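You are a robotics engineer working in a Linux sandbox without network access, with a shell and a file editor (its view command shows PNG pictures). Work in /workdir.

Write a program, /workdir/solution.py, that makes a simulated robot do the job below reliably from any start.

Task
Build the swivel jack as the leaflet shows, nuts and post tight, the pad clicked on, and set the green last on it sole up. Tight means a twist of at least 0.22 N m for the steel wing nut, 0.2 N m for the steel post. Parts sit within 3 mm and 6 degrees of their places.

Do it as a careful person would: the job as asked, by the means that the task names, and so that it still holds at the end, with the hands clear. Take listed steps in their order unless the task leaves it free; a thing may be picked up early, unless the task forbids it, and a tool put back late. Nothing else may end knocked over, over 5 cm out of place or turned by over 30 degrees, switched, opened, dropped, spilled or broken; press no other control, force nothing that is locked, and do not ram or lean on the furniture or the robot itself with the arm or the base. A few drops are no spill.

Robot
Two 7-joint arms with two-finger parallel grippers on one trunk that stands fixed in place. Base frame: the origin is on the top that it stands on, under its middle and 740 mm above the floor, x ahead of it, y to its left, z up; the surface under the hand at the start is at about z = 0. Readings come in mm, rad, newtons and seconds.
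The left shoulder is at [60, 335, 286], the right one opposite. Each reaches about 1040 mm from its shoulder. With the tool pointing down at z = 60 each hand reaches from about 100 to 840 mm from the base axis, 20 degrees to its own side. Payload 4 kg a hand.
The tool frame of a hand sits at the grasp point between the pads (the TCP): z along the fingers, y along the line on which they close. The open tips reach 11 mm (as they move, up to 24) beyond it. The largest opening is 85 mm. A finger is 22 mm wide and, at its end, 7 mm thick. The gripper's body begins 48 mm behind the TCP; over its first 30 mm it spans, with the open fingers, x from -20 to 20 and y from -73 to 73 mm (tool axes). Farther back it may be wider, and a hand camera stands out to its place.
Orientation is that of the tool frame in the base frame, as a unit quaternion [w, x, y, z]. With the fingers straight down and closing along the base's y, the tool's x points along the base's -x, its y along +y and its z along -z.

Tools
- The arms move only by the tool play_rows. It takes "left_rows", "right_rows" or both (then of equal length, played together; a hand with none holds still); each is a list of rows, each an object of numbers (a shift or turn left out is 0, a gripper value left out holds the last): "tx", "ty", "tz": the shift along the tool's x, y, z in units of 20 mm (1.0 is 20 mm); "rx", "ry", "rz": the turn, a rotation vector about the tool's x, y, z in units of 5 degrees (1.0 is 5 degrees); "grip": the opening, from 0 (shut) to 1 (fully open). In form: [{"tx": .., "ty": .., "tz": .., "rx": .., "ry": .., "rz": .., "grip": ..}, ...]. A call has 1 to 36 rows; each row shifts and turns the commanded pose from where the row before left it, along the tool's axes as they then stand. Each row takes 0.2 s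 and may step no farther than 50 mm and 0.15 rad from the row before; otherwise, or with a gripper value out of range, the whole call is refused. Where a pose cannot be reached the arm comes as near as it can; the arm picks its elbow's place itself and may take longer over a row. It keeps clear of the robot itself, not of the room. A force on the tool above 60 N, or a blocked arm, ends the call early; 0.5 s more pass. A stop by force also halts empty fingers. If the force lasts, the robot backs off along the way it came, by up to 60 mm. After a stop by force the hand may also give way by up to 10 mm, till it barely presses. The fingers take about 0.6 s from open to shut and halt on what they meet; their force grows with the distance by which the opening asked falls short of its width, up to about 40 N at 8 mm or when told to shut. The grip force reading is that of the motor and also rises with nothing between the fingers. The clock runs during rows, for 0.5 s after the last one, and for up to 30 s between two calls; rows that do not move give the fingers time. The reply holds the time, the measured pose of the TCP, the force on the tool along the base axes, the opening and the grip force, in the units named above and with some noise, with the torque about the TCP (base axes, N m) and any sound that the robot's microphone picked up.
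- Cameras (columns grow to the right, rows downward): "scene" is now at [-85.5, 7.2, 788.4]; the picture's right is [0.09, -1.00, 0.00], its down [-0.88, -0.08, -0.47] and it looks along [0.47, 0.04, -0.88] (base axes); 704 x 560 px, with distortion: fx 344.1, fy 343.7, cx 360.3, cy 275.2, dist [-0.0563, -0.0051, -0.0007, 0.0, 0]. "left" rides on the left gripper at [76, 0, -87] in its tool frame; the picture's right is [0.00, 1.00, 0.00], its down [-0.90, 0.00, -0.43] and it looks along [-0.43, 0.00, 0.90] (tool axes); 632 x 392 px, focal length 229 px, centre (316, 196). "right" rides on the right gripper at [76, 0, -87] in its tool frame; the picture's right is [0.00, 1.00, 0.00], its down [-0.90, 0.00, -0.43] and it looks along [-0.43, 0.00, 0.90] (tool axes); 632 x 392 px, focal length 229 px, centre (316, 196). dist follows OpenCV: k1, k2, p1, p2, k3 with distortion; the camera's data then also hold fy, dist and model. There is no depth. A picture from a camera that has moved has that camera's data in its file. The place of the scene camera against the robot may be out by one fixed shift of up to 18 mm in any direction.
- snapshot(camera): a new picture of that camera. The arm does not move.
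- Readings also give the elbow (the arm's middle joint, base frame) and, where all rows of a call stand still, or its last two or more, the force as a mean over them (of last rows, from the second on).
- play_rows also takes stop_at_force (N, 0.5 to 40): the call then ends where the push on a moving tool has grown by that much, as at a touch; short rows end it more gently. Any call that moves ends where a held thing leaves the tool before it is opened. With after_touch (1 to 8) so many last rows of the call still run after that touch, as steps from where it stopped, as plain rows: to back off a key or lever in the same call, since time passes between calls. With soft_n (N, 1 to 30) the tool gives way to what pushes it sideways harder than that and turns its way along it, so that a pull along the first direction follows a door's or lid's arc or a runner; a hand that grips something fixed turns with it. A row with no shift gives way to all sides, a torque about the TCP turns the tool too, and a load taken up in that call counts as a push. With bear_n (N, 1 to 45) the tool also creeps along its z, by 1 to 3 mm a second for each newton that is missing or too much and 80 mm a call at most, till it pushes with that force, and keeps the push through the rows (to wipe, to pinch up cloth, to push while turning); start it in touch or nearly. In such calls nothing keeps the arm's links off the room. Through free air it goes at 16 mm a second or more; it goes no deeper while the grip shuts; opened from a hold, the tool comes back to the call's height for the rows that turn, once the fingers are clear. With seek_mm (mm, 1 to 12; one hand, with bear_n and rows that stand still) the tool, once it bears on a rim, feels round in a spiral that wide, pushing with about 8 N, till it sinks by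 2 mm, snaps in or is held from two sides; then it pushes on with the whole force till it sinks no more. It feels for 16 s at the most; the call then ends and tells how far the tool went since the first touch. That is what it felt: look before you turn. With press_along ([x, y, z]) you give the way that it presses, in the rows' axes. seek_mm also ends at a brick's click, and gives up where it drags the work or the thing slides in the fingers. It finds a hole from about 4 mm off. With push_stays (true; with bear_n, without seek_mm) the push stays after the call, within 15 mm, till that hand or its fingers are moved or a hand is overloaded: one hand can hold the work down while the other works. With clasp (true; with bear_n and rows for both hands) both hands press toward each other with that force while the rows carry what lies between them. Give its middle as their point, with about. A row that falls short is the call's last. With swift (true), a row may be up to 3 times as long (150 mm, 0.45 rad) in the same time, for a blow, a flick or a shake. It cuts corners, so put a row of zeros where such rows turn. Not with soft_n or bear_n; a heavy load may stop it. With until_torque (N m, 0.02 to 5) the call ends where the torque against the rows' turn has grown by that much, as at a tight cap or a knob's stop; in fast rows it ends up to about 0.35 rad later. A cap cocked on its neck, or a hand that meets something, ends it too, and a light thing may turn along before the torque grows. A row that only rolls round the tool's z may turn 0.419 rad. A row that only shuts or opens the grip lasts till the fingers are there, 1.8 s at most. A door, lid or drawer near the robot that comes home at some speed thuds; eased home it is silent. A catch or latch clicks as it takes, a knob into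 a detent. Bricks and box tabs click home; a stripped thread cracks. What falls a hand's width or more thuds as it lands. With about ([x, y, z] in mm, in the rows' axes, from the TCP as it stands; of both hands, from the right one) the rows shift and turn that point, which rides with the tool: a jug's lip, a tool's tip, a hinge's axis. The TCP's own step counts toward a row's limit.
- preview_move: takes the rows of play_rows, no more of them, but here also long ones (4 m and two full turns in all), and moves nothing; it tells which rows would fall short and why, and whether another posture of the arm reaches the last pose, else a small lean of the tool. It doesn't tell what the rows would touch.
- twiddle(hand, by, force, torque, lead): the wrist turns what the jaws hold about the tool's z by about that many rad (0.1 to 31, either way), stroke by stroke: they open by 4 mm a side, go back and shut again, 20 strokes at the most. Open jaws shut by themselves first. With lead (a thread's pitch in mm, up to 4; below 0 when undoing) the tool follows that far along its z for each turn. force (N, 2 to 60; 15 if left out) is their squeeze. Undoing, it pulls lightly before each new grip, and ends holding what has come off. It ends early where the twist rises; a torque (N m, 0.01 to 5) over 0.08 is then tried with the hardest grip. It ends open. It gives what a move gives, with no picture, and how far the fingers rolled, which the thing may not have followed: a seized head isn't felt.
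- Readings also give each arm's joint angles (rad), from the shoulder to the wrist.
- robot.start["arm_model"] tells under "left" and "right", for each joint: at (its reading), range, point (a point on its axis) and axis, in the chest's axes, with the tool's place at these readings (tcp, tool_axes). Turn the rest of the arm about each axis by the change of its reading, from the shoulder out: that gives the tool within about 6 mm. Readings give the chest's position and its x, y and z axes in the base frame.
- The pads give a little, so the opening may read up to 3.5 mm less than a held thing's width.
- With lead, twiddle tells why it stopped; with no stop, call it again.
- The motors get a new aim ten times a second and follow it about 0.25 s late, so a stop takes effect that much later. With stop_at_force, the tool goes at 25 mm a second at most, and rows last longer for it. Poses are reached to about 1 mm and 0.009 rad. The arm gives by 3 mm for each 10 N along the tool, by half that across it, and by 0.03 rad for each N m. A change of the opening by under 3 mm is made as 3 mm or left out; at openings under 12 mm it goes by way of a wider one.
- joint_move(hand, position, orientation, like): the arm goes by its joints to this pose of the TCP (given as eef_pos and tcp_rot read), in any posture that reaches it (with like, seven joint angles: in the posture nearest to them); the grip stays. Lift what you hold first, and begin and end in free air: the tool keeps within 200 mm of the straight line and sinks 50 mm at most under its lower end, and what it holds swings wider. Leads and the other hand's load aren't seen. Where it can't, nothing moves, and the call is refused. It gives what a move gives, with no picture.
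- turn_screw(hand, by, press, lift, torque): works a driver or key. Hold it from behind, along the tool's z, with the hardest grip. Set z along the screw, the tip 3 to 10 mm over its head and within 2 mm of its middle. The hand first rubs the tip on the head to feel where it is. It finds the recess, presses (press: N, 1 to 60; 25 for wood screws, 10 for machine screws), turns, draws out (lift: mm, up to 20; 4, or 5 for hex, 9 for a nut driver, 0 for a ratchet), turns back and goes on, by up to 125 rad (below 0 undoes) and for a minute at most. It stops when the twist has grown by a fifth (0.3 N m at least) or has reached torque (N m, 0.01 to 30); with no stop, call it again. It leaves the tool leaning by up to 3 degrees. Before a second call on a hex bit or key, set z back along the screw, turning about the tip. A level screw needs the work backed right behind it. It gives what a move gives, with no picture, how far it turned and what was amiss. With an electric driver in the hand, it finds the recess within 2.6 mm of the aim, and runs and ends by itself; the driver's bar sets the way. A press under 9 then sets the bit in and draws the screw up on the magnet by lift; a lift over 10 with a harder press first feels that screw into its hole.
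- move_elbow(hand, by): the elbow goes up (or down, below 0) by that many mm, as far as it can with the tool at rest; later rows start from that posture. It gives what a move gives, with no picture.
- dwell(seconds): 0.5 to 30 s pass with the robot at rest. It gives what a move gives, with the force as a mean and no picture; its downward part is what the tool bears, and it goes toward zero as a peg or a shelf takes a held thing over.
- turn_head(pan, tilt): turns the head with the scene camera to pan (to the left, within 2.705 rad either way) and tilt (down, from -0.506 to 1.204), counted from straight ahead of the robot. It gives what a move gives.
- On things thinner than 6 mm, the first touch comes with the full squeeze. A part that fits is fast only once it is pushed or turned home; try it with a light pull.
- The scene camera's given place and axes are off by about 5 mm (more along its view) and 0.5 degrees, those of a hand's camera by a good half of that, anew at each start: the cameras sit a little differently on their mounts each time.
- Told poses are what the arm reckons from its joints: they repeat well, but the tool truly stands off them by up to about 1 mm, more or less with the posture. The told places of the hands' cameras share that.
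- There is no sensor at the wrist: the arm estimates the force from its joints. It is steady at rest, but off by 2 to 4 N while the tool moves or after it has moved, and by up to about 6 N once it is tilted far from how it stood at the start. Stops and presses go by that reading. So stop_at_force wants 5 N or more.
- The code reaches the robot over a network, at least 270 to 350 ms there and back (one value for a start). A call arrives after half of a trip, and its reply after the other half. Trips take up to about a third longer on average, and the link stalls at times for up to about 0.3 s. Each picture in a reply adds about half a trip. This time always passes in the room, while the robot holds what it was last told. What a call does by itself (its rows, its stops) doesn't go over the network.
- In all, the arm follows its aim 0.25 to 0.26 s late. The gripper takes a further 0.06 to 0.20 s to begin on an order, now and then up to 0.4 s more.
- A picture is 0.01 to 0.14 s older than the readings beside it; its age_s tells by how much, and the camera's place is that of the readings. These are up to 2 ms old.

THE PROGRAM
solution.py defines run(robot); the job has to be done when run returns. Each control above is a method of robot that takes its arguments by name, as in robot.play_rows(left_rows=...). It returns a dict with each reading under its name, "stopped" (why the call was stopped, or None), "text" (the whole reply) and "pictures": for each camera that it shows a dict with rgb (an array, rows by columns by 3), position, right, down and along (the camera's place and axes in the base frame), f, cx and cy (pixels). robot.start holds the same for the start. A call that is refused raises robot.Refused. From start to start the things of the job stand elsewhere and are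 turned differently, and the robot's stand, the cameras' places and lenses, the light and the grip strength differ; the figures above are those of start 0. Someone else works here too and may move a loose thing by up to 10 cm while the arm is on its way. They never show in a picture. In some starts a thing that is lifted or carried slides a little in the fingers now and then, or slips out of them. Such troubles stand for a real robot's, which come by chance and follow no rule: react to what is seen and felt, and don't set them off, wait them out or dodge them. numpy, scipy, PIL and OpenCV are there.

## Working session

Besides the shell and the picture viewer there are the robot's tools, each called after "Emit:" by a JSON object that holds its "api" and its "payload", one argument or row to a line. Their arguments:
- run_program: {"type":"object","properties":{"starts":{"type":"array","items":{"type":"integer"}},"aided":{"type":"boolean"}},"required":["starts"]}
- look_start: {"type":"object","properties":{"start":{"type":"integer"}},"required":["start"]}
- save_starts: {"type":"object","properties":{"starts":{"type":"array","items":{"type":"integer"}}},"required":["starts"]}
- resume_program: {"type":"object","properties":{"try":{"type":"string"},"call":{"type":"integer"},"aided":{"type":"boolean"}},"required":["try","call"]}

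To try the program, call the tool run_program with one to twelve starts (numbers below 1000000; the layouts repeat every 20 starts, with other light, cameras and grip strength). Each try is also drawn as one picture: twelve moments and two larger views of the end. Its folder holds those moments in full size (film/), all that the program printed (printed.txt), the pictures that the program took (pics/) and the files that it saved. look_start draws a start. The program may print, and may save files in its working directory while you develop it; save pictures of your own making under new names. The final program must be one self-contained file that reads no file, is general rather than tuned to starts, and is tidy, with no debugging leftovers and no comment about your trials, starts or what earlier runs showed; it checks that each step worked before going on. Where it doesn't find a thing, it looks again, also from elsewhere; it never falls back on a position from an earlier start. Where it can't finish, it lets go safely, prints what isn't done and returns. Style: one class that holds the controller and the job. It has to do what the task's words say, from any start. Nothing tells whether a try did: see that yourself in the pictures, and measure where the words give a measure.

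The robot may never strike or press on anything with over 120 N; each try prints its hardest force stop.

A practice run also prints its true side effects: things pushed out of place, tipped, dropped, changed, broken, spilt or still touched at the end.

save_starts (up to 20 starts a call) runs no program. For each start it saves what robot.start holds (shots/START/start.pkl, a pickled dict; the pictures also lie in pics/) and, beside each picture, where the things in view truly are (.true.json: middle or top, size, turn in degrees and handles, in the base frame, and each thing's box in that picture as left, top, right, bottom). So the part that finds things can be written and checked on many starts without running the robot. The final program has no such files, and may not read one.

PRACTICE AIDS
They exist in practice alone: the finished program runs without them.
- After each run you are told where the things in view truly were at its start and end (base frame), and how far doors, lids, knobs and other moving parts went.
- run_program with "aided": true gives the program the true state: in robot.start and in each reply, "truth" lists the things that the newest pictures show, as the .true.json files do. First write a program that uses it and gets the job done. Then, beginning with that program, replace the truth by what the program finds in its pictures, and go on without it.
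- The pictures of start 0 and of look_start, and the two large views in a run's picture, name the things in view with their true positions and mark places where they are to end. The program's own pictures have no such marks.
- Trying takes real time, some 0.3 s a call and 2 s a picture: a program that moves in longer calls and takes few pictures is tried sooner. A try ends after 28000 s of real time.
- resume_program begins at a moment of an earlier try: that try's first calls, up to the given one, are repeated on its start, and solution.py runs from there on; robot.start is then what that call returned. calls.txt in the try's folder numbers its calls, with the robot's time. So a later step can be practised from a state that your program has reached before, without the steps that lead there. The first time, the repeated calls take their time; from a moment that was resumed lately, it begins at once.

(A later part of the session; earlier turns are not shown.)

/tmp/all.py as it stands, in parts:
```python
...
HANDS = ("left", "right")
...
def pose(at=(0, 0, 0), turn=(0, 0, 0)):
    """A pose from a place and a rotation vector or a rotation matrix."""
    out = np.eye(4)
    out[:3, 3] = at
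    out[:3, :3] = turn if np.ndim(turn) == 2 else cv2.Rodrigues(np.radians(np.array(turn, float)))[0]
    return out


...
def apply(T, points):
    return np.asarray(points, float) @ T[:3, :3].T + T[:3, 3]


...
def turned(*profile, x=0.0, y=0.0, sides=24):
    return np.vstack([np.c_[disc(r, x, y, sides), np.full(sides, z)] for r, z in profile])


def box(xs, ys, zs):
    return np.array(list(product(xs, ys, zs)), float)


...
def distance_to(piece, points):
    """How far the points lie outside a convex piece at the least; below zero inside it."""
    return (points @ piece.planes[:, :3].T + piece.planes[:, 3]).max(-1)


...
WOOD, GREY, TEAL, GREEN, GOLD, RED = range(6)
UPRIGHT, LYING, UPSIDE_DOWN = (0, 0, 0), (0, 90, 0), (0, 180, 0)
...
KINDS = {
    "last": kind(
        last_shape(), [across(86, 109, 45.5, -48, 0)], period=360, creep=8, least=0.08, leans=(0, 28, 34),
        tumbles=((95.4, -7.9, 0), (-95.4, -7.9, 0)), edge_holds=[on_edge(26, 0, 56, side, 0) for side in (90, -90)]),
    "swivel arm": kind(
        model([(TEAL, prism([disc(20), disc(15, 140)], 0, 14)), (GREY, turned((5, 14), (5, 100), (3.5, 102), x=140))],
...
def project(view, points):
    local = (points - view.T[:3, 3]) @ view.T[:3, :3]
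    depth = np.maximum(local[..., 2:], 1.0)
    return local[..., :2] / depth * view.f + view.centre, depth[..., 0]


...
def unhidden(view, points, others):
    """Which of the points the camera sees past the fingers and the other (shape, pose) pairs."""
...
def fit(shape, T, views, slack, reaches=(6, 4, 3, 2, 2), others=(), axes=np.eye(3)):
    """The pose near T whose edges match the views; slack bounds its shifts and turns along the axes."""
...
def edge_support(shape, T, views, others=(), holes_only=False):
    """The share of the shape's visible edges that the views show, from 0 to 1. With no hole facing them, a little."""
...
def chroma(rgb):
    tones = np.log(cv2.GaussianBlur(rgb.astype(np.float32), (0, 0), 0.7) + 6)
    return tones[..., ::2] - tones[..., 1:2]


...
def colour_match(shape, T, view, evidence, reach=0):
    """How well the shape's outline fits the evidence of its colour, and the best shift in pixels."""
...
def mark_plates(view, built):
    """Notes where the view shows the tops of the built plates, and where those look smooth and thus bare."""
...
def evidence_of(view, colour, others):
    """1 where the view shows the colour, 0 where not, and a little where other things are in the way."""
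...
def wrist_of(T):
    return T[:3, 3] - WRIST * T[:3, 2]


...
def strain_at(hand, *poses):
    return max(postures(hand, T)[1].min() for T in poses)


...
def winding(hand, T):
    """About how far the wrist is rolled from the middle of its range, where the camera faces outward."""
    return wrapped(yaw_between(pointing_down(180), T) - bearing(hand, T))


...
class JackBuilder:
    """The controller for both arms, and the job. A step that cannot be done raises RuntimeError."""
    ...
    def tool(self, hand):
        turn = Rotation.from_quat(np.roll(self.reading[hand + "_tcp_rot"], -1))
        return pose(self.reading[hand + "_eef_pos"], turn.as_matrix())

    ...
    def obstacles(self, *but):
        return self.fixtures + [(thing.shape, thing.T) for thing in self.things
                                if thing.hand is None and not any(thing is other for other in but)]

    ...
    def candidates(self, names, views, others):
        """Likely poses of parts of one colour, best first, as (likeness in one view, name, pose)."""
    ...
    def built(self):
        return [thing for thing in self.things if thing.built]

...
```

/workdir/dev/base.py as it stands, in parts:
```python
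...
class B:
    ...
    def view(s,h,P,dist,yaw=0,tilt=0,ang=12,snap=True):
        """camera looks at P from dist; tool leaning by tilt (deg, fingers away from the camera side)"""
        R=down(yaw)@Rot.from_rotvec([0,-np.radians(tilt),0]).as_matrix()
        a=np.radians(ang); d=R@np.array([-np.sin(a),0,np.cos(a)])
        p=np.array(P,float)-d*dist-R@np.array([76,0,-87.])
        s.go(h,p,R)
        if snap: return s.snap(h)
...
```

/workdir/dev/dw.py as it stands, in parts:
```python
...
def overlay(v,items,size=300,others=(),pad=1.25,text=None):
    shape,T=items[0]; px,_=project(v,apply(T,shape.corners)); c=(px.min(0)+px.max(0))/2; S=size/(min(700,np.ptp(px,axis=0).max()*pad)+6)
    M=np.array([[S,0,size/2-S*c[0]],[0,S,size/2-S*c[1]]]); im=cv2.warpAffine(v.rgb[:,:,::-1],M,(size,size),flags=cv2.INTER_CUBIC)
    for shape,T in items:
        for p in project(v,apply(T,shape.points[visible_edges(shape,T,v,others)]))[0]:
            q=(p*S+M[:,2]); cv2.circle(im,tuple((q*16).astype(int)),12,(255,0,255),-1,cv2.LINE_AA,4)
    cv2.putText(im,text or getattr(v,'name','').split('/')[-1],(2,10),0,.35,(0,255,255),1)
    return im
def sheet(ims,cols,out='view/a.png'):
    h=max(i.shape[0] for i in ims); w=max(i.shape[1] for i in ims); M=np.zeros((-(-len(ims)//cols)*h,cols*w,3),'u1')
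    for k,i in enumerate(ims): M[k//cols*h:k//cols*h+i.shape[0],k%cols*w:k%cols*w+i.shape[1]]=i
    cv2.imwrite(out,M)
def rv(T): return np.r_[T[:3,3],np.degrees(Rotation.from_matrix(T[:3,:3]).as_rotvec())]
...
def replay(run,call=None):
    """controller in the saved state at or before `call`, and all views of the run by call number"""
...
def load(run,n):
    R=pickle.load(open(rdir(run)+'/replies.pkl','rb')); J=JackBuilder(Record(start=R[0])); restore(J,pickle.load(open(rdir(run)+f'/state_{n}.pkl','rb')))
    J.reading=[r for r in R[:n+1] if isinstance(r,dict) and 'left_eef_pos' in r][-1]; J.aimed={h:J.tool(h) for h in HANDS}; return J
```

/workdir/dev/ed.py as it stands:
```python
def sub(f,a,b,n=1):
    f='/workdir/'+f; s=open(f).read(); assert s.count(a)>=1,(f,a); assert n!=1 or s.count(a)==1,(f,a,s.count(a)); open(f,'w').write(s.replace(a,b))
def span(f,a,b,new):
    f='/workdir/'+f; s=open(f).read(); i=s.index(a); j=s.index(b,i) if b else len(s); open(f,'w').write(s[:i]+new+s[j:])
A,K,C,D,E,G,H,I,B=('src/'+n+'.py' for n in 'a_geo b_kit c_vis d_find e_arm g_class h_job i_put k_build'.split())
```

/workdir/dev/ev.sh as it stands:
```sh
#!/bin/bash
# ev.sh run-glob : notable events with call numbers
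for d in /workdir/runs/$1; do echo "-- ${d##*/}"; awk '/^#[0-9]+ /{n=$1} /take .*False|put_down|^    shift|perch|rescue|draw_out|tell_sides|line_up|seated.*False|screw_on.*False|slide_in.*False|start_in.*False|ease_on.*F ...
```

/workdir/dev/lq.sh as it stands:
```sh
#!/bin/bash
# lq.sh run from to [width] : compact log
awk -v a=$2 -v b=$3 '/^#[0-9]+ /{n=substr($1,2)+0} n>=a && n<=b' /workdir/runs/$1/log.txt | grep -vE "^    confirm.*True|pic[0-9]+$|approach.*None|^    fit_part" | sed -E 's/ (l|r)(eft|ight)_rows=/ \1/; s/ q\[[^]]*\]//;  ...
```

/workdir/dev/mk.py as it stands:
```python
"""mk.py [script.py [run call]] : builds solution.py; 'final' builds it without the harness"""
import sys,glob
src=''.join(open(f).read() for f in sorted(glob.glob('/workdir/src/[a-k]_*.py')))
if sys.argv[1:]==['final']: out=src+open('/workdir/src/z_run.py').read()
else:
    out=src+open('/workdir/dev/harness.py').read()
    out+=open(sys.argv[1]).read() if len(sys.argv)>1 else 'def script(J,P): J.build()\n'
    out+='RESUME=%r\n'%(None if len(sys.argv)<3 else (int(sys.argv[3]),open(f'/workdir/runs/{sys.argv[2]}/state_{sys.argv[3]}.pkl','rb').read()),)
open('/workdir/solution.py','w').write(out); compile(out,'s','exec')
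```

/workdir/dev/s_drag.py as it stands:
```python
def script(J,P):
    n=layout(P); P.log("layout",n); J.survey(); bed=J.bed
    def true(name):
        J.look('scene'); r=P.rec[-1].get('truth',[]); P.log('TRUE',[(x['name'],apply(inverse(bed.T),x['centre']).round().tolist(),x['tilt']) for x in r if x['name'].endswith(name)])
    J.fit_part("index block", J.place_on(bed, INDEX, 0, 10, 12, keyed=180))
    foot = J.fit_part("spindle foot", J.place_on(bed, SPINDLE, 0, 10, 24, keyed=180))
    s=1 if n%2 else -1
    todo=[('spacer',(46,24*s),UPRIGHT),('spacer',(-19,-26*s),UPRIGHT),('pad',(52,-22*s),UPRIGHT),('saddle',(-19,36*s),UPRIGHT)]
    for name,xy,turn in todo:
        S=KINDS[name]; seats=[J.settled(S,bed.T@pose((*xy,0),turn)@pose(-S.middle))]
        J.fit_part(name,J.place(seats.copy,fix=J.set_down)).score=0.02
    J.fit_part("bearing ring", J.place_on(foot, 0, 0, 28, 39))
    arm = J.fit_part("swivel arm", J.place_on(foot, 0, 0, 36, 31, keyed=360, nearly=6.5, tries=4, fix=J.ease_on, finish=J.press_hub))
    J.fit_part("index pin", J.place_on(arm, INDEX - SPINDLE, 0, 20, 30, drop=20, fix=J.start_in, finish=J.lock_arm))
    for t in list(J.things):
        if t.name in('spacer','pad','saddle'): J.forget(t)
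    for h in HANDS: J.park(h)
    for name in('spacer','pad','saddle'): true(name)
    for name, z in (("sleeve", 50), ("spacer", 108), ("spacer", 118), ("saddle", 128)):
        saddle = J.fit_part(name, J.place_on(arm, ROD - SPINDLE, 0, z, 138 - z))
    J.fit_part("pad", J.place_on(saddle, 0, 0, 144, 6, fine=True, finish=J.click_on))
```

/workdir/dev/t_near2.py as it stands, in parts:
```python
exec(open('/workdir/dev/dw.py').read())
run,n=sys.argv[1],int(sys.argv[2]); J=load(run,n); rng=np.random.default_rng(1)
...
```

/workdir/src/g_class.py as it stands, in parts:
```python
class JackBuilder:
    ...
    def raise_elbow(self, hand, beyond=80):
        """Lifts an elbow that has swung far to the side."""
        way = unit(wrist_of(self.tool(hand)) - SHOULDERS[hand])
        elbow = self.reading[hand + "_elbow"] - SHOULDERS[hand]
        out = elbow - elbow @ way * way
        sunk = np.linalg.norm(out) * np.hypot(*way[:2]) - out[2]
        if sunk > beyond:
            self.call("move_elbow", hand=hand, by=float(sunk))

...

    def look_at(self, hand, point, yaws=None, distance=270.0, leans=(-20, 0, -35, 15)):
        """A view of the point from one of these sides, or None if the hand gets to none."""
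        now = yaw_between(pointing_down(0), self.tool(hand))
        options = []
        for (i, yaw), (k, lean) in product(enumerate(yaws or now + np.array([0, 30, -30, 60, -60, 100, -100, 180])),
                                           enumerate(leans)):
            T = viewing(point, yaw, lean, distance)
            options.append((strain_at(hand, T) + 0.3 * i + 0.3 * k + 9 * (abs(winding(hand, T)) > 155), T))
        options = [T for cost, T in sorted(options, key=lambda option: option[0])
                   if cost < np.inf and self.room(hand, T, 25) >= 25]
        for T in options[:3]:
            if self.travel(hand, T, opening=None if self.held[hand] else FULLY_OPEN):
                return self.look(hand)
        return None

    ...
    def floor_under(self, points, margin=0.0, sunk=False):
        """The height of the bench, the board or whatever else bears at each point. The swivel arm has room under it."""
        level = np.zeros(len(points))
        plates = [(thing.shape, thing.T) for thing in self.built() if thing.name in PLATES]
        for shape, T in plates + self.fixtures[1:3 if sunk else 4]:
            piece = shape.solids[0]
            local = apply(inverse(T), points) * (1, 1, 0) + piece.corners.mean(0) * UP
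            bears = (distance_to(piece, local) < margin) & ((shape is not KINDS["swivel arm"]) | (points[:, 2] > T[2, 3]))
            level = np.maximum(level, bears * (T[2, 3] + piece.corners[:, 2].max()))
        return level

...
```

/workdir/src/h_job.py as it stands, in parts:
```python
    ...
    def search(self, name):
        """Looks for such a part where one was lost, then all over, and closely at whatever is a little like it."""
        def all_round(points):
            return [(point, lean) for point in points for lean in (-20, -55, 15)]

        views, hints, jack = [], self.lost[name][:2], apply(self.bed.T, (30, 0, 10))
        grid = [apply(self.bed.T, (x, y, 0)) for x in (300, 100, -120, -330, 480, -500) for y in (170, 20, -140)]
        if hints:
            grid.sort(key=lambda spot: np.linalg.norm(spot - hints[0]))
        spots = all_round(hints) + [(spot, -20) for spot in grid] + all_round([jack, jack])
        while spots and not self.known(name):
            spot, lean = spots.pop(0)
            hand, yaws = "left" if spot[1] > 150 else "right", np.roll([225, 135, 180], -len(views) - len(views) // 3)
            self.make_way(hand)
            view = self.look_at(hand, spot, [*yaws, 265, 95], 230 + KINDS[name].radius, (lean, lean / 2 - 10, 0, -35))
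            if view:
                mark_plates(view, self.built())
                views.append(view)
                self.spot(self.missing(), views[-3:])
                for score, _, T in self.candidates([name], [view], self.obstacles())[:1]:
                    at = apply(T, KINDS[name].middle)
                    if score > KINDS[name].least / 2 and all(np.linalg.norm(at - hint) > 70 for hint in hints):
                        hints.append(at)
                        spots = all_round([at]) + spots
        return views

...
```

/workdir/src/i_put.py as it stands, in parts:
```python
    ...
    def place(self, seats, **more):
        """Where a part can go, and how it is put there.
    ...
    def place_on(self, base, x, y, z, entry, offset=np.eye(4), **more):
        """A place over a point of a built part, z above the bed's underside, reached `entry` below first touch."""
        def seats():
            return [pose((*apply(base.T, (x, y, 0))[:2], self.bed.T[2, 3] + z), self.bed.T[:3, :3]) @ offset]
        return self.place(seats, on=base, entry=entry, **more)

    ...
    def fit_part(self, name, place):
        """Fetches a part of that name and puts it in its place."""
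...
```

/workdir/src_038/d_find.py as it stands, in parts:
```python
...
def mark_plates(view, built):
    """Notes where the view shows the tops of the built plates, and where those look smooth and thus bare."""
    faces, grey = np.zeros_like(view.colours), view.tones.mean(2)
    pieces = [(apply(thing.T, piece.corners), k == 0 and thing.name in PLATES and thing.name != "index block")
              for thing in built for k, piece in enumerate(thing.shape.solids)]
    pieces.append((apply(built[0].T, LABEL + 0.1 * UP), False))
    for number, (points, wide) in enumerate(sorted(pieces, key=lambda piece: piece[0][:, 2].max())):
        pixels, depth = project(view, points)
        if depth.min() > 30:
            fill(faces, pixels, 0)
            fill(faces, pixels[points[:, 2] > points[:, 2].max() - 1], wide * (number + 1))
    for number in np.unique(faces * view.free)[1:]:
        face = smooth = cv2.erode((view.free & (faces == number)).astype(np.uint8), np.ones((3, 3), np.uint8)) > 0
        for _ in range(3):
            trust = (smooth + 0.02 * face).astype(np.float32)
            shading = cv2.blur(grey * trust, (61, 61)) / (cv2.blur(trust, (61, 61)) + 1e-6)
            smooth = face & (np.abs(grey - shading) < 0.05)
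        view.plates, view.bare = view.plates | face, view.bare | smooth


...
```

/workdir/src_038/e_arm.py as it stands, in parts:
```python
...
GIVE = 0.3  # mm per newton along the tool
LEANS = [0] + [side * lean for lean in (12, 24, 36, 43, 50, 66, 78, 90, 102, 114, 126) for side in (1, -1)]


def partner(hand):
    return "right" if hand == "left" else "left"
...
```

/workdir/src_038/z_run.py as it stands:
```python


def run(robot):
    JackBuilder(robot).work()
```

```bash
cd /workdir && dev/ev.sh '039_*' | cut -c1-1300; grep "=====" runs/039_start43/log.txt | tail -4; n=$(awk '/^#[0-9]+ /{n=substr($1,2)} /draw_out/{print n; exit}' runs/039_start43/log.txt); dev/lq.sh 039_start43 $((n-4)) $((n+4)) 160
```

```text
-- 039_start40
#50 take_stock ; #172 DROP thud; #173 rescue left <swivel arm s0.47> -> False ; #227TRUE [('yellow spacer', [46.0, -24.0, 15.0], 0), ('yellow spacer', [-18.0, 26.0,; #228TRUE []; #229TRUE [('toe saddle', [-19.0, -36.0, 21.0], 0)]; #281 draw_out <spacer s0.20> ; #281 shift <spacer s0.20> ; #333 take_stock ; #350 put_down left ; #350 shift <spacer s0.37> ; #414REFUSED move_elbow 474.7529276953952 is not a number from -400 to 400; #510REFUSED move_elbow 459.70726801186487 is not a number from -400 to 400; #510REFUSED move_elbow 459.70726801186487 is not a number from -400 to 400; #510REFUSED move_elbow 459.70726801186487 is not a number from -400 to 400; #510 draw_out <spacer s0.17> ; #510 shift <spacer s0.17> ; #510REFUSED move_elbow 459.70726801186487 is not a number from -400 to 400; #554REFUSED move_elbow 462.2416943972307 is not a number from -400 to 400; #599 take_stock ; #611 draw_out <spacer s0.24> ; #611 shift <spacer s0.24> ; #744 raise RuntimeError(f"the {name} was not found"); #744RuntimeError: the saddle was not found; 
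-- 039_start41
#51 take_stock ; #223TRUE [('yellow spacer', [45.0, 24.0, 15.0], 0), ('yellow spacer', [-20.0, -25.0,; #224TRUE []; #225TRUE [('toe saddle', [-20.0, 37.0, 21.0], 0)]; #265 draw_out <spacer s0.22> ; #265 shift <spacer s0.22> ; #298 draw_out <spacer s0.25> ; #298 shift <spacer s0.25> ; #347 take_stock ; #353 draw_out <spacer s0.18> ; #353 shift <spacer s0.18> ; #479 raise RuntimeError(f"the {name} was not found"); #479RuntimeError: the saddle was not found; 
-- 039_start42
#48 take_stock ; #211TRUE [('yellow spacer', [45.0, -23.0, 15.0], 0), ('yellow spacer', [-18.0, 27.0,; #212TRUE []; #213TRUE [('toe saddle', [-20.0, -36.0, 21.0], 0)]; #247 draw_out <spacer s0.32> ; #247 shift <spacer s0.32> ; #299 take_stock ; #308 draw_out <spacer s0.30> ; #308 shift <spacer s0.30> ; #367 draw_out <spacer s0.32> ; #367 shift <spacer s0.32> ; #507 raise RuntimeError(f"the {name} was not found"); #507RuntimeError: the saddle was not found; 
-- 039_start43
#47 take_stock ; #169 ease_on left -> False ; #228TRUE [('yellow spacer', [-19.0, -26.0, 15.0], 0), ('yellow spacer', [46.0, 24.0,; #229TRUE []; #230TRUE [('toe saddle', [-20.0, 37.0, 21.0], 0)]; #261 draw_out <spacer s0.29> ; #261 shift <spacer s0.29> ; #343 draw_out <spacer s0.16> ; #343 shift <spacer s0.16> ; #482 raise RuntimeError(f"the {name} was not found"); #482RuntimeError: the saddle was not found; 
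===== fit_part index pin done at call 225 t 427.9
===== fit_part sleeve done at call 249 t 469.2
===== fit_part spacer done at call 283 t 559.3
===== fit_part spacer done at call 364 t 729.6
#257 t513 r9 p[254.8,131.5,107.6] F[-1.7,1.0,1.7] Mz0.07 w0.0 
#258 t516 r11 sf=9 p[255.4,130.4,57.9] F[-1.7,1.1,2.7] Mz0.13 w0.0 
#259 t517 r3 bear_n=8 p[255.5,130.9,57.8] F[-2.7,-0.7,7.9] Mz0.09 w0.0 
#260 t521 r15 bear_n=8 p[220.7,130.8,53.0] F[-1.5,0.4,2.4] Mz-0.02 w0.0 
#261 t523 r7 p[220.2,130.9,123.7] F[-1.4,0.0,0.3] Mz-0.03 w0.0 
 draw_out <spacer [275.2 131.2 23.8 1.6] s0.29> -> None 
 shift <spacer [275.2 131.2 23.8 1.6] s0.29> -> None 
#263 t526 r9 p[228.7,84.1,150.5] F[-1.9,1.5,0.6] Mz-0.47 w84.7 
 spot -> None <spacer [232.9 131.6 36. 0.6 90. -0.6] s0.24>
```

```bash
cd /workdir && cat > /tmp/t1.py <<'E'
exec(open('/workdir/dev/dw.py').read())
ims=[]
for run,n0,xy in (('039_start43',364,(338,133)),('039_start42',390,(265,133))):
    J,V=replay(run,n0+5)
    T=pose((*xy,24)); S=KINDS['saddle']; k=0
    for n,v in V.items():
        if n<n0: continue
        O=[(s,t) for s,t in J.obstacles() if s is not S]
        sh=unhidden(v,apply(T,S.skin[::7]),O).mean()
        if sh>0.5 and k<4:
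            k+=1; mark_plates(v,J.built()); ev=evidence_of(v,TEAL,O); T2=fit(S,T,[v],(2,2,.1,.1,.1,1),(3,2,2),O)
            c=J.candidates(['saddle'],[v],O)[:1]
            print(n,v.hand,round(sh,2),'col',round(colour_match(S,T2,v,ev,1)[0],2),'edge',round(edge_support(S,T2,[v],O),2),[(round(s,2),rv(t)) for s,_,t in c])
            ims.append(overlay(v,[(S,T2)],160,O,pad=2.5))
            w=Record(**vars(v)); w.rgb=np.dstack([ev*255,(v.colours==TEAL)*255,v.bare*255]).astype('u1'); ims.append(overlay(w,[(S,T2)],160,O,pad=2.5))
    del V
sheet(ims,8)
E
python3 /tmp/t1.py
```

```text
364 right 1.0 col 0.26 edge 0.43 [(np.float64(0.04), array([335.6, 129.5,  35.6, -80.1,  25.4, 124.8]))]
367 right 1.0 col 0.03 edge 0.33 []
373 right 1.0 col 0.1 edge 0.45 [(np.float64(0.05), array([326. , 172.2,  34.1,   0. ,  -0. ,  -0.1]))]
378 left 1.0 col 0.04 edge 0.53 []
391 right 1.0 col 0.0 edge 0.54 [(np.float64(0.01), array([291.3,  48.6,  49.1,  21.5,  62.9, -33.5]))]
394 right 0.93 col 0.06 edge 0.39 []
397 right 0.56 col 0.03 edge 0.28 []
402 left 0.68 col 0.08 edge 0.31 []
```

View /workdir/view/a.png

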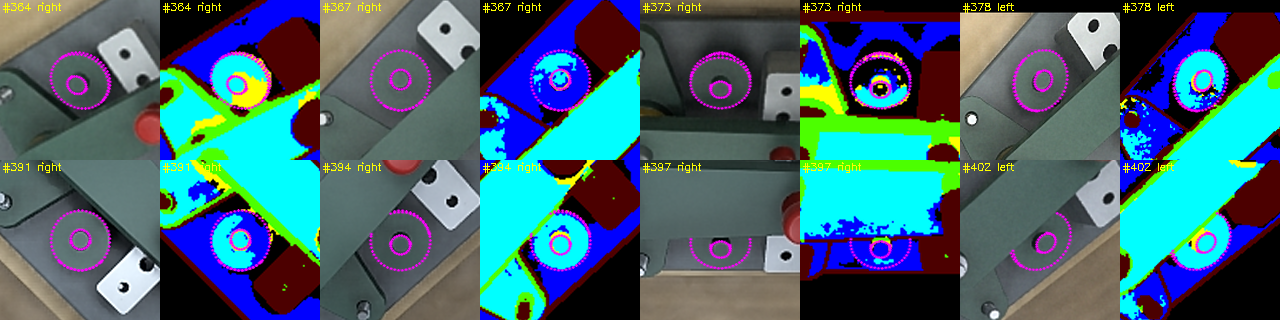

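```bash
cd /workdir && cat > /tmp/t2.py <<'E'
exec(open('/workdir/dev/dw.py').read())
for run,n0,xy in (('039_start43',364,(338,133)),('039_start42',390,(265,133)),('039_start41',375,(288,232)),('039_start40',635,(215,82))):
    J,V=replay(run,n0+5)
    T=pose((*xy,24)); S=KINDS['saddle']; k=0
    for n,v in V.items():
        if n<n0: continue
        O=[(s,t) for s,t in J.obstacles() if s is not S]
        a=apply(T,np.vstack([turned((r,16.3)) for r in(9,12,15)])); a=a[unhidden(v,a,O+[(S,T)])]
        b=apply(J.bed.T,box(range(-115,116,6),range(-45,63,6),(10.3,))); b=b[unhidden(v,b,O+[(S,T)])]
        if len(a)>30 and len(b)>50 and k<5:
            k+=1
            f=lambda p:v.chroma[tuple(project(v,p)[0].round().astype(int).T[::-1])]-J.wood[v.hand]
            print(run[-2:],n,v.hand[0],'saddle',np.percentile(f(a)[:,0],(10,50,90)),np.median(f(a)[:,1]).round(2),'bed',np.percentile(f(b)[:,0],(10,50,90)),np.median(f(b)[:,1]).round(2), 'sum',np.percentile(f(a).sum(1),(50,90)),np.percentile(f(b).sum(1),(10,50)))
    del V
E
python3 /tmp/t2.py
```

```text
43 364 r saddle [-0.4 -0.3 -0.3] 0.18 bed [-0.2 -0.2 -0.2] 0.27 sum [-0.2 -0.1] [0.1 0.1]
43 367 r saddle [-0.3 -0.3 -0.2] 0.21 bed [-0.2 -0.2 -0.2] 0.27 sum [-0.1 -0. ] [0.1 0.1]
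43 373 r saddle [-0.4 -0.3 -0.2] 0.18 bed [-0.2 -0.2 -0.2] 0.27 sum [-0.1 -0. ] [0.1 0.1]
43 378 l saddle [-0.3 -0.3 -0.3] 0.19 bed [-0.2 -0.2 -0.1] 0.26 sum [-0.1 -0.1] [0.1 0.1]
43 383 r saddle [-0.4 -0.3 -0.3] 0.17 bed [-0.2 -0.2 -0.2] 0.27 sum [-0.2 -0.1] [0.1 0.1]
42 391 r saddle [-0.3 -0.3 -0.3] 0.21 bed [-0.2 -0.2 -0.2] 0.28 sum [-0.1 -0. ] [0.1 0.1]
42 394 r saddle [-0.3 -0.3 -0.3] 0.2 bed [-0.2 -0.2 -0.2] 0.28 sum [-0.1 -0.1] [0.1 0.1]
42 397 r saddle [-0.3 -0.3 -0.2] 0.21 bed [-0.2 -0.2 -0.2] 0.28 sum [-0. -0.] [0.1 0.1]
42 402 l saddle [-0.3 -0.3 -0.3] 0.19 bed [-0.2 -0.2 -0.2] 0.27 sum [-0.1 -0.1] [0.1 0.1]
42 407 r saddle [-0.4 -0.4 -0.3] 0.18 bed [-0.2 -0.2 -0.2] 0.28 sum [-0.2 -0.1] [0.1 0.1]
41 377 r saddle [-0.3 -0.3 -0.3] 0.21 bed [-0.2 -0.2 -0.2] 0.29 sum [-0.1 -0. ] [0.1 0.1]
41 382 l saddle [-0.3 -0.3 -0.3] 0.18 bed [-0.2 -0.2 -0.2] 0.27 sum [-0.1 -0.1] [0.1 0.1]
41 385 l saddle [-0.3 -0.3 -0.3] 0.18 bed [-0.2 -0.2 -0.2] 0.27 sum [-0.1 -0.1] [0.1 0.1]
41 388 l saddle [-0.4 -0.4 -0.4] 0.16 bed [-0.2 -0.2 -0.2] 0.27 sum [-0.2 -0.2] [0.  0.1]
41 391 l saddle [-0.3 -0.3 -0.3] 0.19 bed [-0.2 -0.2 -0.2] 0.27 sum [-0.1 -0.1] [0.  0.1]
40 635 r saddle [-0.3 -0.3 -0.2] 0.21 bed [-0.2 -0.2 -0.2] 0.28 sum [-0.1 -0. ] [0.1 0.1]
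40 638 r saddle [-0.3 -0.3 -0.3] 0.2 bed [-0.2 -0.2 -0.1] 0.27 sum [-0.1 -0.1] [0.1 0.1]
40 641 r saddle [-0.3 -0.2 -0.2] 0.21 bed [-0.2 -0.2  0. ] 0.27 sum [-0. -0.] [0.1 0.1]
40 646 l saddle [-0.4 -0.3 -0.3] 0.19 bed [-0.2 -0.2 -0.2] 0.28 sum [-0.1 -0.1] [0.1 0.1]
40 651 r saddle [-0.4 -0.4 -0.3] 0.17 bed [-0.2 -0.2 -0.1] 0.27 sum [-0.2 -0.2] [0.1 0.1]
```

```bash
cd /workdir && python3 - <<'E'
exec(open('/workdir/dev/ed.py').read())
sub(D,'''    """Notes where the view shows the tops of the built plates, and where those look smooth and thus bare."""
    faces, grey = np.zeros_like(view.colours), view.tones.mean(2)
''','''    """Notes where the view shows the tops of the built plates, and where those look smooth and thus bare.

    Teal paint hardly stands out from the bed, so there it is told by being a little greener.
    """
    faces, grey, green = np.zeros_like(view.colours), view.tones.mean(2), -cv2.blur(view.chroma.sum(2), (3, 3))
    cool = np.isin(view.colours, (GREY, TEAL))
''')
sub(D,'''        view.plates, view.bare = view.plates | face, view.bare | smooth
''','''        teal = face & cool & (green > np.median(green[face]) + 0.08) & (number == 1)
        view.colours[teal] = TEAL
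        view.plates, view.bare = view.plates | face, view.bare | smooth & cool & ~teal
''')
sub(G,'''by=float(sunk))''','''by=min(float(sunk), 400.0))''')
sub(G,'''            bears = (distance_to(piece, local) < margin) & ((shape is not KINDS["swivel arm"]) | (points[:, 2] > T[2, 3]))
            level = np.maximum(level, bears * (T[2, 3] + piece.corners[:, 2].max()))
''','''            under = (points[:, 2] < T[2, 3]) & (shape is KINDS["swivel arm"])
            bears = (distance_to(piece, local) < margin) & ~under
            level = np.maximum(level, bears * (T[2, 3] + piece.corners[:, 2].max()))
''')
E
python3 /tmp/t1.py; grep -n "=====" runs/039_start40/log.txt | tail -3;  dev/lq.sh 039_start40 282 640 130 | grep -E "spot|approach|confirm|take |draw_out|shift|BLOCK|blocked|untwist" | cut -c1-130 | head -50
```

```text
364 right 1.0 col 0.75 edge 0.43 [(np.float64(0.32), array([337.7, 133.6,  24.1,   0. ,   0. ,   0.2]))]
367 right 1.0 col 0.88 edge 0.33 [(np.float64(0.3), array([337.7, 132.7,  24.1,   0. ,  -0. ,  -0.6]))]
373 right 1.0 col 0.78 edge 0.45 [(np.float64(0.35), array([337.6, 133.3,  24.1,   0. ,   0. ,   0.6]))]
378 left 1.0 col 0.89 edge 0.53 [(np.float64(0.47), array([338.1, 132.6,  24.1,   0. ,  -0. ,  -1.2]))]
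391 right 1.0 col 0.85 edge 0.54 [(np.float64(0.45), array([264.6, 131.7,  23.9,  -0. ,   0. ,   2.3]))]
394 right 0.93 col 0.89 edge 0.39 [(np.float64(0.34), array([264.3, 132.2,  23.9,   0. ,   0. ,   0.5]))]
397 right 0.56 col 0.45 edge 0.28 [(np.float64(0.06), array([258.2, 130.9,  23.9,   0. ,  -0. ,  -0. ]))]
402 left 0.68 col 0.65 edge 0.31 [(np.float64(0.2), array([264.4, 132.4,  23.9,   0. ,  -0. ,   0.5]))]
336:===== fit_part sleeve done at call 245 t 483.2
471:===== fit_part spacer done at call 377 t 814.1
685:===== fit_part spacer done at call 632 t 1355.2
 spot -> None <spacer [286.3 83.5 36.2 -1.3 90. 1.3] s0.22>
 spot -> None <last [442.9 409.4 12. 120.5] s0.36> <pad [283.5 15.1 41.1 -103. -23.1 123.3] s0.17> <brass pin [437.8 -127.6 12. 1.
 untwist left 2.30 -> True 
 shift <spacer [412.2 2.8 24.2 1.5 90. 1.8] s0.37> -> None 
 untwist right 2.30 -> True 
 spot -> None <spacer [416.8 -2.7 24.2 -99.2 43.6 99.2] s0.42>
 approach <spacer [417.2 -2.6 24.2 -99.7 43.1 99.7] s0.39> . -> <plan right c4.9 at[398.1 17.7 36. ] lean36 slant54 open42.4> 
 take -> True 
 untwist left 2.30 -> True 
 spot -> None <spacer [227.8 16.9 23.7 -0.1] s0.26>
 spot -> None <spacer [228.4 14.7 23.7 1.5] s0.17>
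 draw_out <spacer [228.4 14.7 23.7 1.5] s0.17> -> None 
 shift <spacer [228.4 14.7 23.7 1.5] s0.17> -> None 
 spot -> None <spacer [227.9 14.5 23.7 -5.7] s0.17>
 spot -> None <last [442.9 409.3 11.9 0. -0.1 120.5] s0.35> <brass pin [438. -127.6 12. -0.9] s0.44> <washer [274. 434.7 20. 1. ] 
 spot -> None <spacer [227.6 17.3 23.7 -0.3] s0.24>
 draw_out <spacer [227.6 17.3 23.7 -0.3] s0.24> -> None 
 shift <spacer [227.6 17.3 23.7 -0.3] s0.24> -> None 
 spot -> None <spacer [205.1 -6.4 23.7 -3.5] s0.50>
 approach <spacer [205.2 -6.4 23.7 0.7] s0.57> . -> <plan right c1.2 at[203.3 -8.3 51.5] lean12 slant12 open42.4> 
 take -> True 
 spot -> None <pad [273.2 10.5 23.9 -0.3] s0.25>
```

```bash
cd /workdir && awk '/^#[0-9]+ /{n=substr($1,2)+0} n>=377 && n<=432' runs/039_start40/log.txt | grep -v "pic[0-9]*$" | sed -E 's/ F\[[^]]*\] M\[[^]]*\]//; s/ g[0-9.]+//; s/, /,/g; s/ c0//; s/by=([0-9]+)\.[0-9]+/by=\1/' | cut -c1-140 | head -48
```

```text
    refit_bed [ 0.1 -0.   0.1] yaw0.01 sup0.55 True
    refit spacer [ 0.3  0.2 -0. ] sup0.40
    seated <spacer [252.6  -6.8 121.7   0.   -0.  135. ] s0.39> right [252.3  -7.1 121.7   0.    0.  135. ] -> True 
    fit_part spacer . -> <spacer [252.6  -6.8 121.7   0.   -0.  135. ] s0.39> 
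===== fit_part spacer done at call 377 t 814.1
#379 t821  right_rows=21 p[180.2,-30.8,148.4] w84.9 q[0.7,0.2,-0.7,2.4,0.9,0.4,-1.4] 
#382 t827  right_rows=17 p[215.7,28.9,163.8] w84.9 q[0.8,0.4,-0.5,1.9,0.2,0.9,-2.2] 
#385 t830  right_rows=2 p[242.9,1.2,163.5] w84.9 q[0.4,0.4,-0.7,2.0,-0.0,0.8,-1.7] 
#388 t835  right_rows=8 p[370.2,49.6,149.4] w84.9 q[0.9,0.7,-0.3,1.5,0.6,1.2,-2.2] 
#391 t839  right_rows=9 p[400.8,2.5,163.9] w84.9 q[0.3,0.6,-0.7,1.6,0.5,1.1,-1.2] 
#394 t843  right_rows=8 p[432.9,18.1,162.8] w84.9 q[0.4,0.9,-0.8,1.1,0.6,1.6,-0.4] 
#397 t847  right_rows=10 p[265.6,-103.3,148.3] w84.9 q[-0.5,0.5,-1.4,2.4,0.8,0.5,-0.0] 
#400 t853  right_rows=20 p[335.9,-639.9,289.3] w84.9 q[-1.6,0.6,-1.3,1.6,0.6,1.4,-0.5] 
#401 t856 move_elbow hand=right by=47 p[335.8,-639.5,289.1] w84.9 q[-1.3,0.3,-0.6,1.6,0.2,1.3,-0.2] 
#403 t860  left_rows=12 p[224.9,135.0,147.9] w85.2 q[-1.0,-0.5,-1.9,2.3,-0.2,0.8,-1.6] 
#406 t866  left_rows=12 p[335.0,640.6,290.1] w85.2 q[-0.8,0.3,0.1,1.6,-0.0,1.3,0.0] 
#408 t871  right_rows=15 p[376.7,9.5,147.4] w84.9 q[0.7,0.7,-0.6,1.6,0.7,1.2,-2.3] 
#411 t877  right_rows=15 p[335.8,-638.6,289.5] w84.9 q[-1.0,0.3,-0.2,1.6,0.0,1.3,-0.0] 
#413 t886  left_rows=28 p[12.0,184.1,126.2] w85.2 q[0.1,-1.8,-0.8,2.4,-0.7,1.7,-0.6] 
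REFUSED move_elbow 474.7529276953952 is not a number from -400 to 400
#417 t893  left_rows=20 p[374.2,230.5,148.4] w85.2 q[-2.4,-0.2,-2.2,2.4,-0.9,0.6,1.7] 
#419 c1.0 preview_move {'left_rows': 22} left hand would fall short: row 12,13,14,15 (row 12: joint 1 at its end (1 is at the shoulder); sho
#420.0 preview_move {'left_rows': 23} left hand would fall short: row 12,13,14,15,16 (row 12: joint 1 at its end (1 is at the shoulder); sho
#422 t902  left_rows=26 p[428.8,743.7,331.7] w85.2 q[-1.6,0.3,-1.0,1.9,0.7,0.5,-0.6] 
#423 t906 joint_move hand=left p[428.0,743.7,330.2] w85.2 q[-0.9,0.2,-0.0,1.9,-0.0,0.4,0.0] 
    untwist left 2.30 -> True 
#425 t910  left_rows=10 p[334.0,640.2,289.1] w85.2 q[-0.8,0.3,0.0,1.6,-0.0,1.3,0.0] 
#427 t914  right_rows=10 p[255.5,-237.6,161.9] w84.9 q[-0.3,0.1,-0.8,2.4,0.1,0.7,-0.5] 
#430 t919  right_rows=9 p[374.7,-190.1,147.1] w84.9 q[0.5,0.3,-0.3,2.2,0.7,0.8,-2.1] 
```

```bash
cd /workdir && cat > /tmp/t3.py <<'E'
exec(open('/workdir/dev/dw.py').read())
for d in sorted(glob.glob('runs/03[189]_*')):
    R=pickle.load(open(d+'/replies.pkl','rb')); J=JackBuilder(Record(start=R[0])); low=[];back=[]
    for i,r in enumerate(R):
        if isinstance(r,dict) and 'left_eef_pos' in r:
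            J.reading=r
            for h in HANDS:
                if r.get('name')=='play_rows' and h+'_rows' in r['kw']:
                    w=wrist_of(J.tool(h)); low.append((round(r[h+'_elbow'][2]),i,h[0],w.round().astype(int).tolist()))
                    if w[0]<60: back.append((i,round(w[0])))
    print(d[5:],sorted(low)[:2],len(back),back[:5])
E
python3 /tmp/t3.py
```

```text
031_start108 [(394, 157, 'r', [486, -354, 219]), (394, 158, 'r', [486, -354, 219])] 9 [(300, -81), (301, -80), (302, -79), (303, -79), (304, -79)]
031_start109 [(335, 261, 'r', [456, 49, 219]), (336, 260, 'r', [456, 50, 220])] 6 [(14, -26), (417, 49), (419, 48), (420, 49), (421, 49)]
031_start117 [(467, 176, 'l', [-23, -168, 188]), (469, 152, 'r', [521, -311, 214])] 36 [(173, -23), (174, -23), (175, -22), (176, -23), (177, -63)]
031_start90 [(259, 239, 'l', [462, 42, 218]), (259, 240, 'l', [462, 42, 218])] 0 []
031_start91 [(320, 153, 'l', [465, 71, 218]), (320, 154, 'l', [464, 71, 218])] 5 [(419, 55), (421, 54), (422, 54), (423, 54), (424, 55)]
031_start92 [(385, 351, 'r', [448, 97, 218]), (386, 352, 'r', [448, 97, 218])] 11 [(14, -13), (195, -9), (196, -8), (197, -8), (198, -8)]
031_start93 [(400, 273, 'l', [378, 164, 218]), (400, 274, 'l', [378, 164, 217])] 10 [(13, -18), (170, -68), (171, -66), (172, -66), (173, -66)]
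031_start94 [(367, 288, 'r', [491, -207, 218]), (367, 289, 'r', [491, -207, 218])] 6 [(22, 7), (458, 7), (460, 13), (461, 13), (462, 13)]
031_start95 [(295, 151, 'l', [485, 33, 217]), (295, 152, 'l', [484, 35, 217])] 10 [(14, -1), (257, -37), (258, -39), (259, -39), (260, -38)]
031_start96 [(253, 833, 'r', [429, -193, 295]), (256, 832, 'r', [430, -192, 296])] 6 [(800, 52), (802, 51), (803, 51), (804, 51), (805, 51)]
031_start98 [(434, 394, 'l', [241, -246, 346]), (434, 395, 'l', [241, -246, 346])] 1 [(15, -11)]
031_start99 [(422, 82, 'r', [186, 357, 339]), (422, 83, 'r', [185, 357, 339])] 11 [(19, 7), (188, 7), (189, 7), (190, 7), (191, 6)]
038_start120 [(355, 164, 'l', [488, 50, 218]), (356, 163, 'l', [486, 51, 218])] 4 [(13, -59), (620, -86), (643, 58), (649, -14)]
038_start121 [(417, 142, 'l', [357, 294, 219]), (420, 333, 'r', [306, 282, 383])] 9 [(410, -2), (412, -3), (413, -4), (414, -4), (415, -3)]
038_start122 [(368, 409, 'l', [240, -321, 219]), (368, 410, 'l', [239, -321, 219])] 1 [(13, -22)]
038_start123 [(429, 377, 'r', [354, 183, 383]), (429, 378, 'r', [354, 183, 383])] 11 [(13, -19), (200, 22), (201, 23), (202, 23), (203, 22)]
038_start124 [(322, 630, 'r', [248, 271, 248]), (322, 631, 'r', [248, 270, 248])] 6 [(19, 23), (496, 6), (498, 6), (499, 6), (500, 6)]
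038_start125 [(322, 299, 'r', [546, -395, 218]), (322, 300, 'r', [547, -394, 218])] 11 [(19, 18), (470, -6), (472, -6), (473, -4), (474, -5)]
038_start126 [(425, 739, 'r', [464, -260, 306]), (425, 740, 'r', [464, -260, 306])] 1 [(14, 1)]
038_start127 [(345, 52, 'l', [303, 654, 326]), (345, 53, 'l', [303, 654, 326])] 6 [(494, 48), (499, -85), (505, -85), (507, -84), (508, -84)]
038_start129 [(394, 273, 'l', [457, 80, 217]), (394, 274, 'l', [457, 80, 217])] 5 [(452, 32), (454, 32), (455, 33), (456, 33), (457, 33)]
038_start132 [(348, 333, 'r', [446, 95, 219]), (348, 334, 'r', [446, 95, 219])] 11 [(14, -16), (177, -12), (178, -11), (179, -10), (180, -10)]
038_start137 [(328, 701, 'r', [455, -260, 296]), (330, 700, 'r', [455, -260, 296])] 0 []
038_start138 [(440, 403, 'l', [241, -244, 346]), (441, 404, 'l', [241, -244, 346])] 0 []
039_start40 [(200, 413, 'l', [-165, 185, 380]), (213, 553, 'l', [-164, 182, 381])] 12 [(413, -165), (438, -85), (463, -60), (509, -165), (553, -164)]
039_start41 [(406, 201, 'r', [582, -266, 275]), (406, 202, 'r', [582, -266, 275])] 7 [(207, -8), (209, -4), (210, -4), (211, -4), (212, -4)]
039_start42 [(383, 191, 'l', [240, -321, 219]), (383, 192, 'l', [240, -322, 218])] 11 [(20, 59), (99, 45), (102, 42), (103, 42), (105, 42)]
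039_start43 [(380, 462, 'r', [137, -647, 383]), (422, 238, 'r', [488, -88, 206])] 14 [(14, -7), (213, 56), (215, 56), (216, 56), (217, 56)]
```

```bash
cd /workdir && python3 - <<'E'
exec(open('/workdir/dev/ed.py').read())
sub(G,'''            options.append((strain_at(hand, T) + 0.3 * i + 0.3 * k + 9 * (abs(winding(hand, T)) > 155), T))
''','''            awkward = 9 * (abs(winding(hand, T)) > 155) + max(0, -60 - wrist_of(T)[0]) / 10
            options.append((strain_at(hand, T) + 0.3 * i + 0.3 * k + awkward, T))
''')
sub(G,"distance=270.0, leans=(-20, 0, -35, 15)):","distance=270.0, leans=FROM_ABOVE):")
sub(E,'''for side in (1, -1)]

''','''for side in (1, -1)]
FROM_ABOVE, FROM_BEFORE, FROM_BEHIND = (-20, 0, -35, 15), (-55, -45), (25, 15)  # the hand's leans for a view

''')
sub(H,"return [(point, lean) for point in points for lean in (-20, -55, 15)]","return list(product(points, (FROM_ABOVE, FROM_BEFORE, FROM_BEHIND)))")
sub(H,"[(spot, -20) for spot in grid]","[(spot, FROM_ABOVE) for spot in grid]")
sub(H,"spot, lean = spots.pop(0)","spot, leans = spots.pop(0)")
sub(H,"230 + KINDS[name].radius, (lean, lean / 2 - 10, 0, -35))","230 + KINDS[name].radius, leans)")
sub('dev/s_drag.py',"todo=[('spacer',(46,24*s),UPRIGHT),('spacer',(-19,-26*s),UPRIGHT),","todo=[('sleeve',(43,38*s),(90,0,0)),('collar',(-19,-30*s),UPRIGHT),")
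sub('dev/s_drag.py',"J.place(seats.copy,fix=J.set_down)","J.place(seats.copy,keyed=180*(name=='sleeve'),drop=20*(name=='sleeve'),fix=J.set_down)")
sub('dev/s_drag.py',"in('spacer','pad','saddle')","in('sleeve','collar','pad','saddle')",2)
sub('dev/s_drag.py','''    for name, z in (("sleeve"''','''    J.fit_part("collar", J.place_on(foot, 0, 0, 50, 17))
    for name, z in (("sleeve"''')
E
python3 dev/mk.py dev/s_drag.py; awk 'length>120{print FILENAME":"FNR": "length": "$0}' src/*.py
```

```text
(no output)
```

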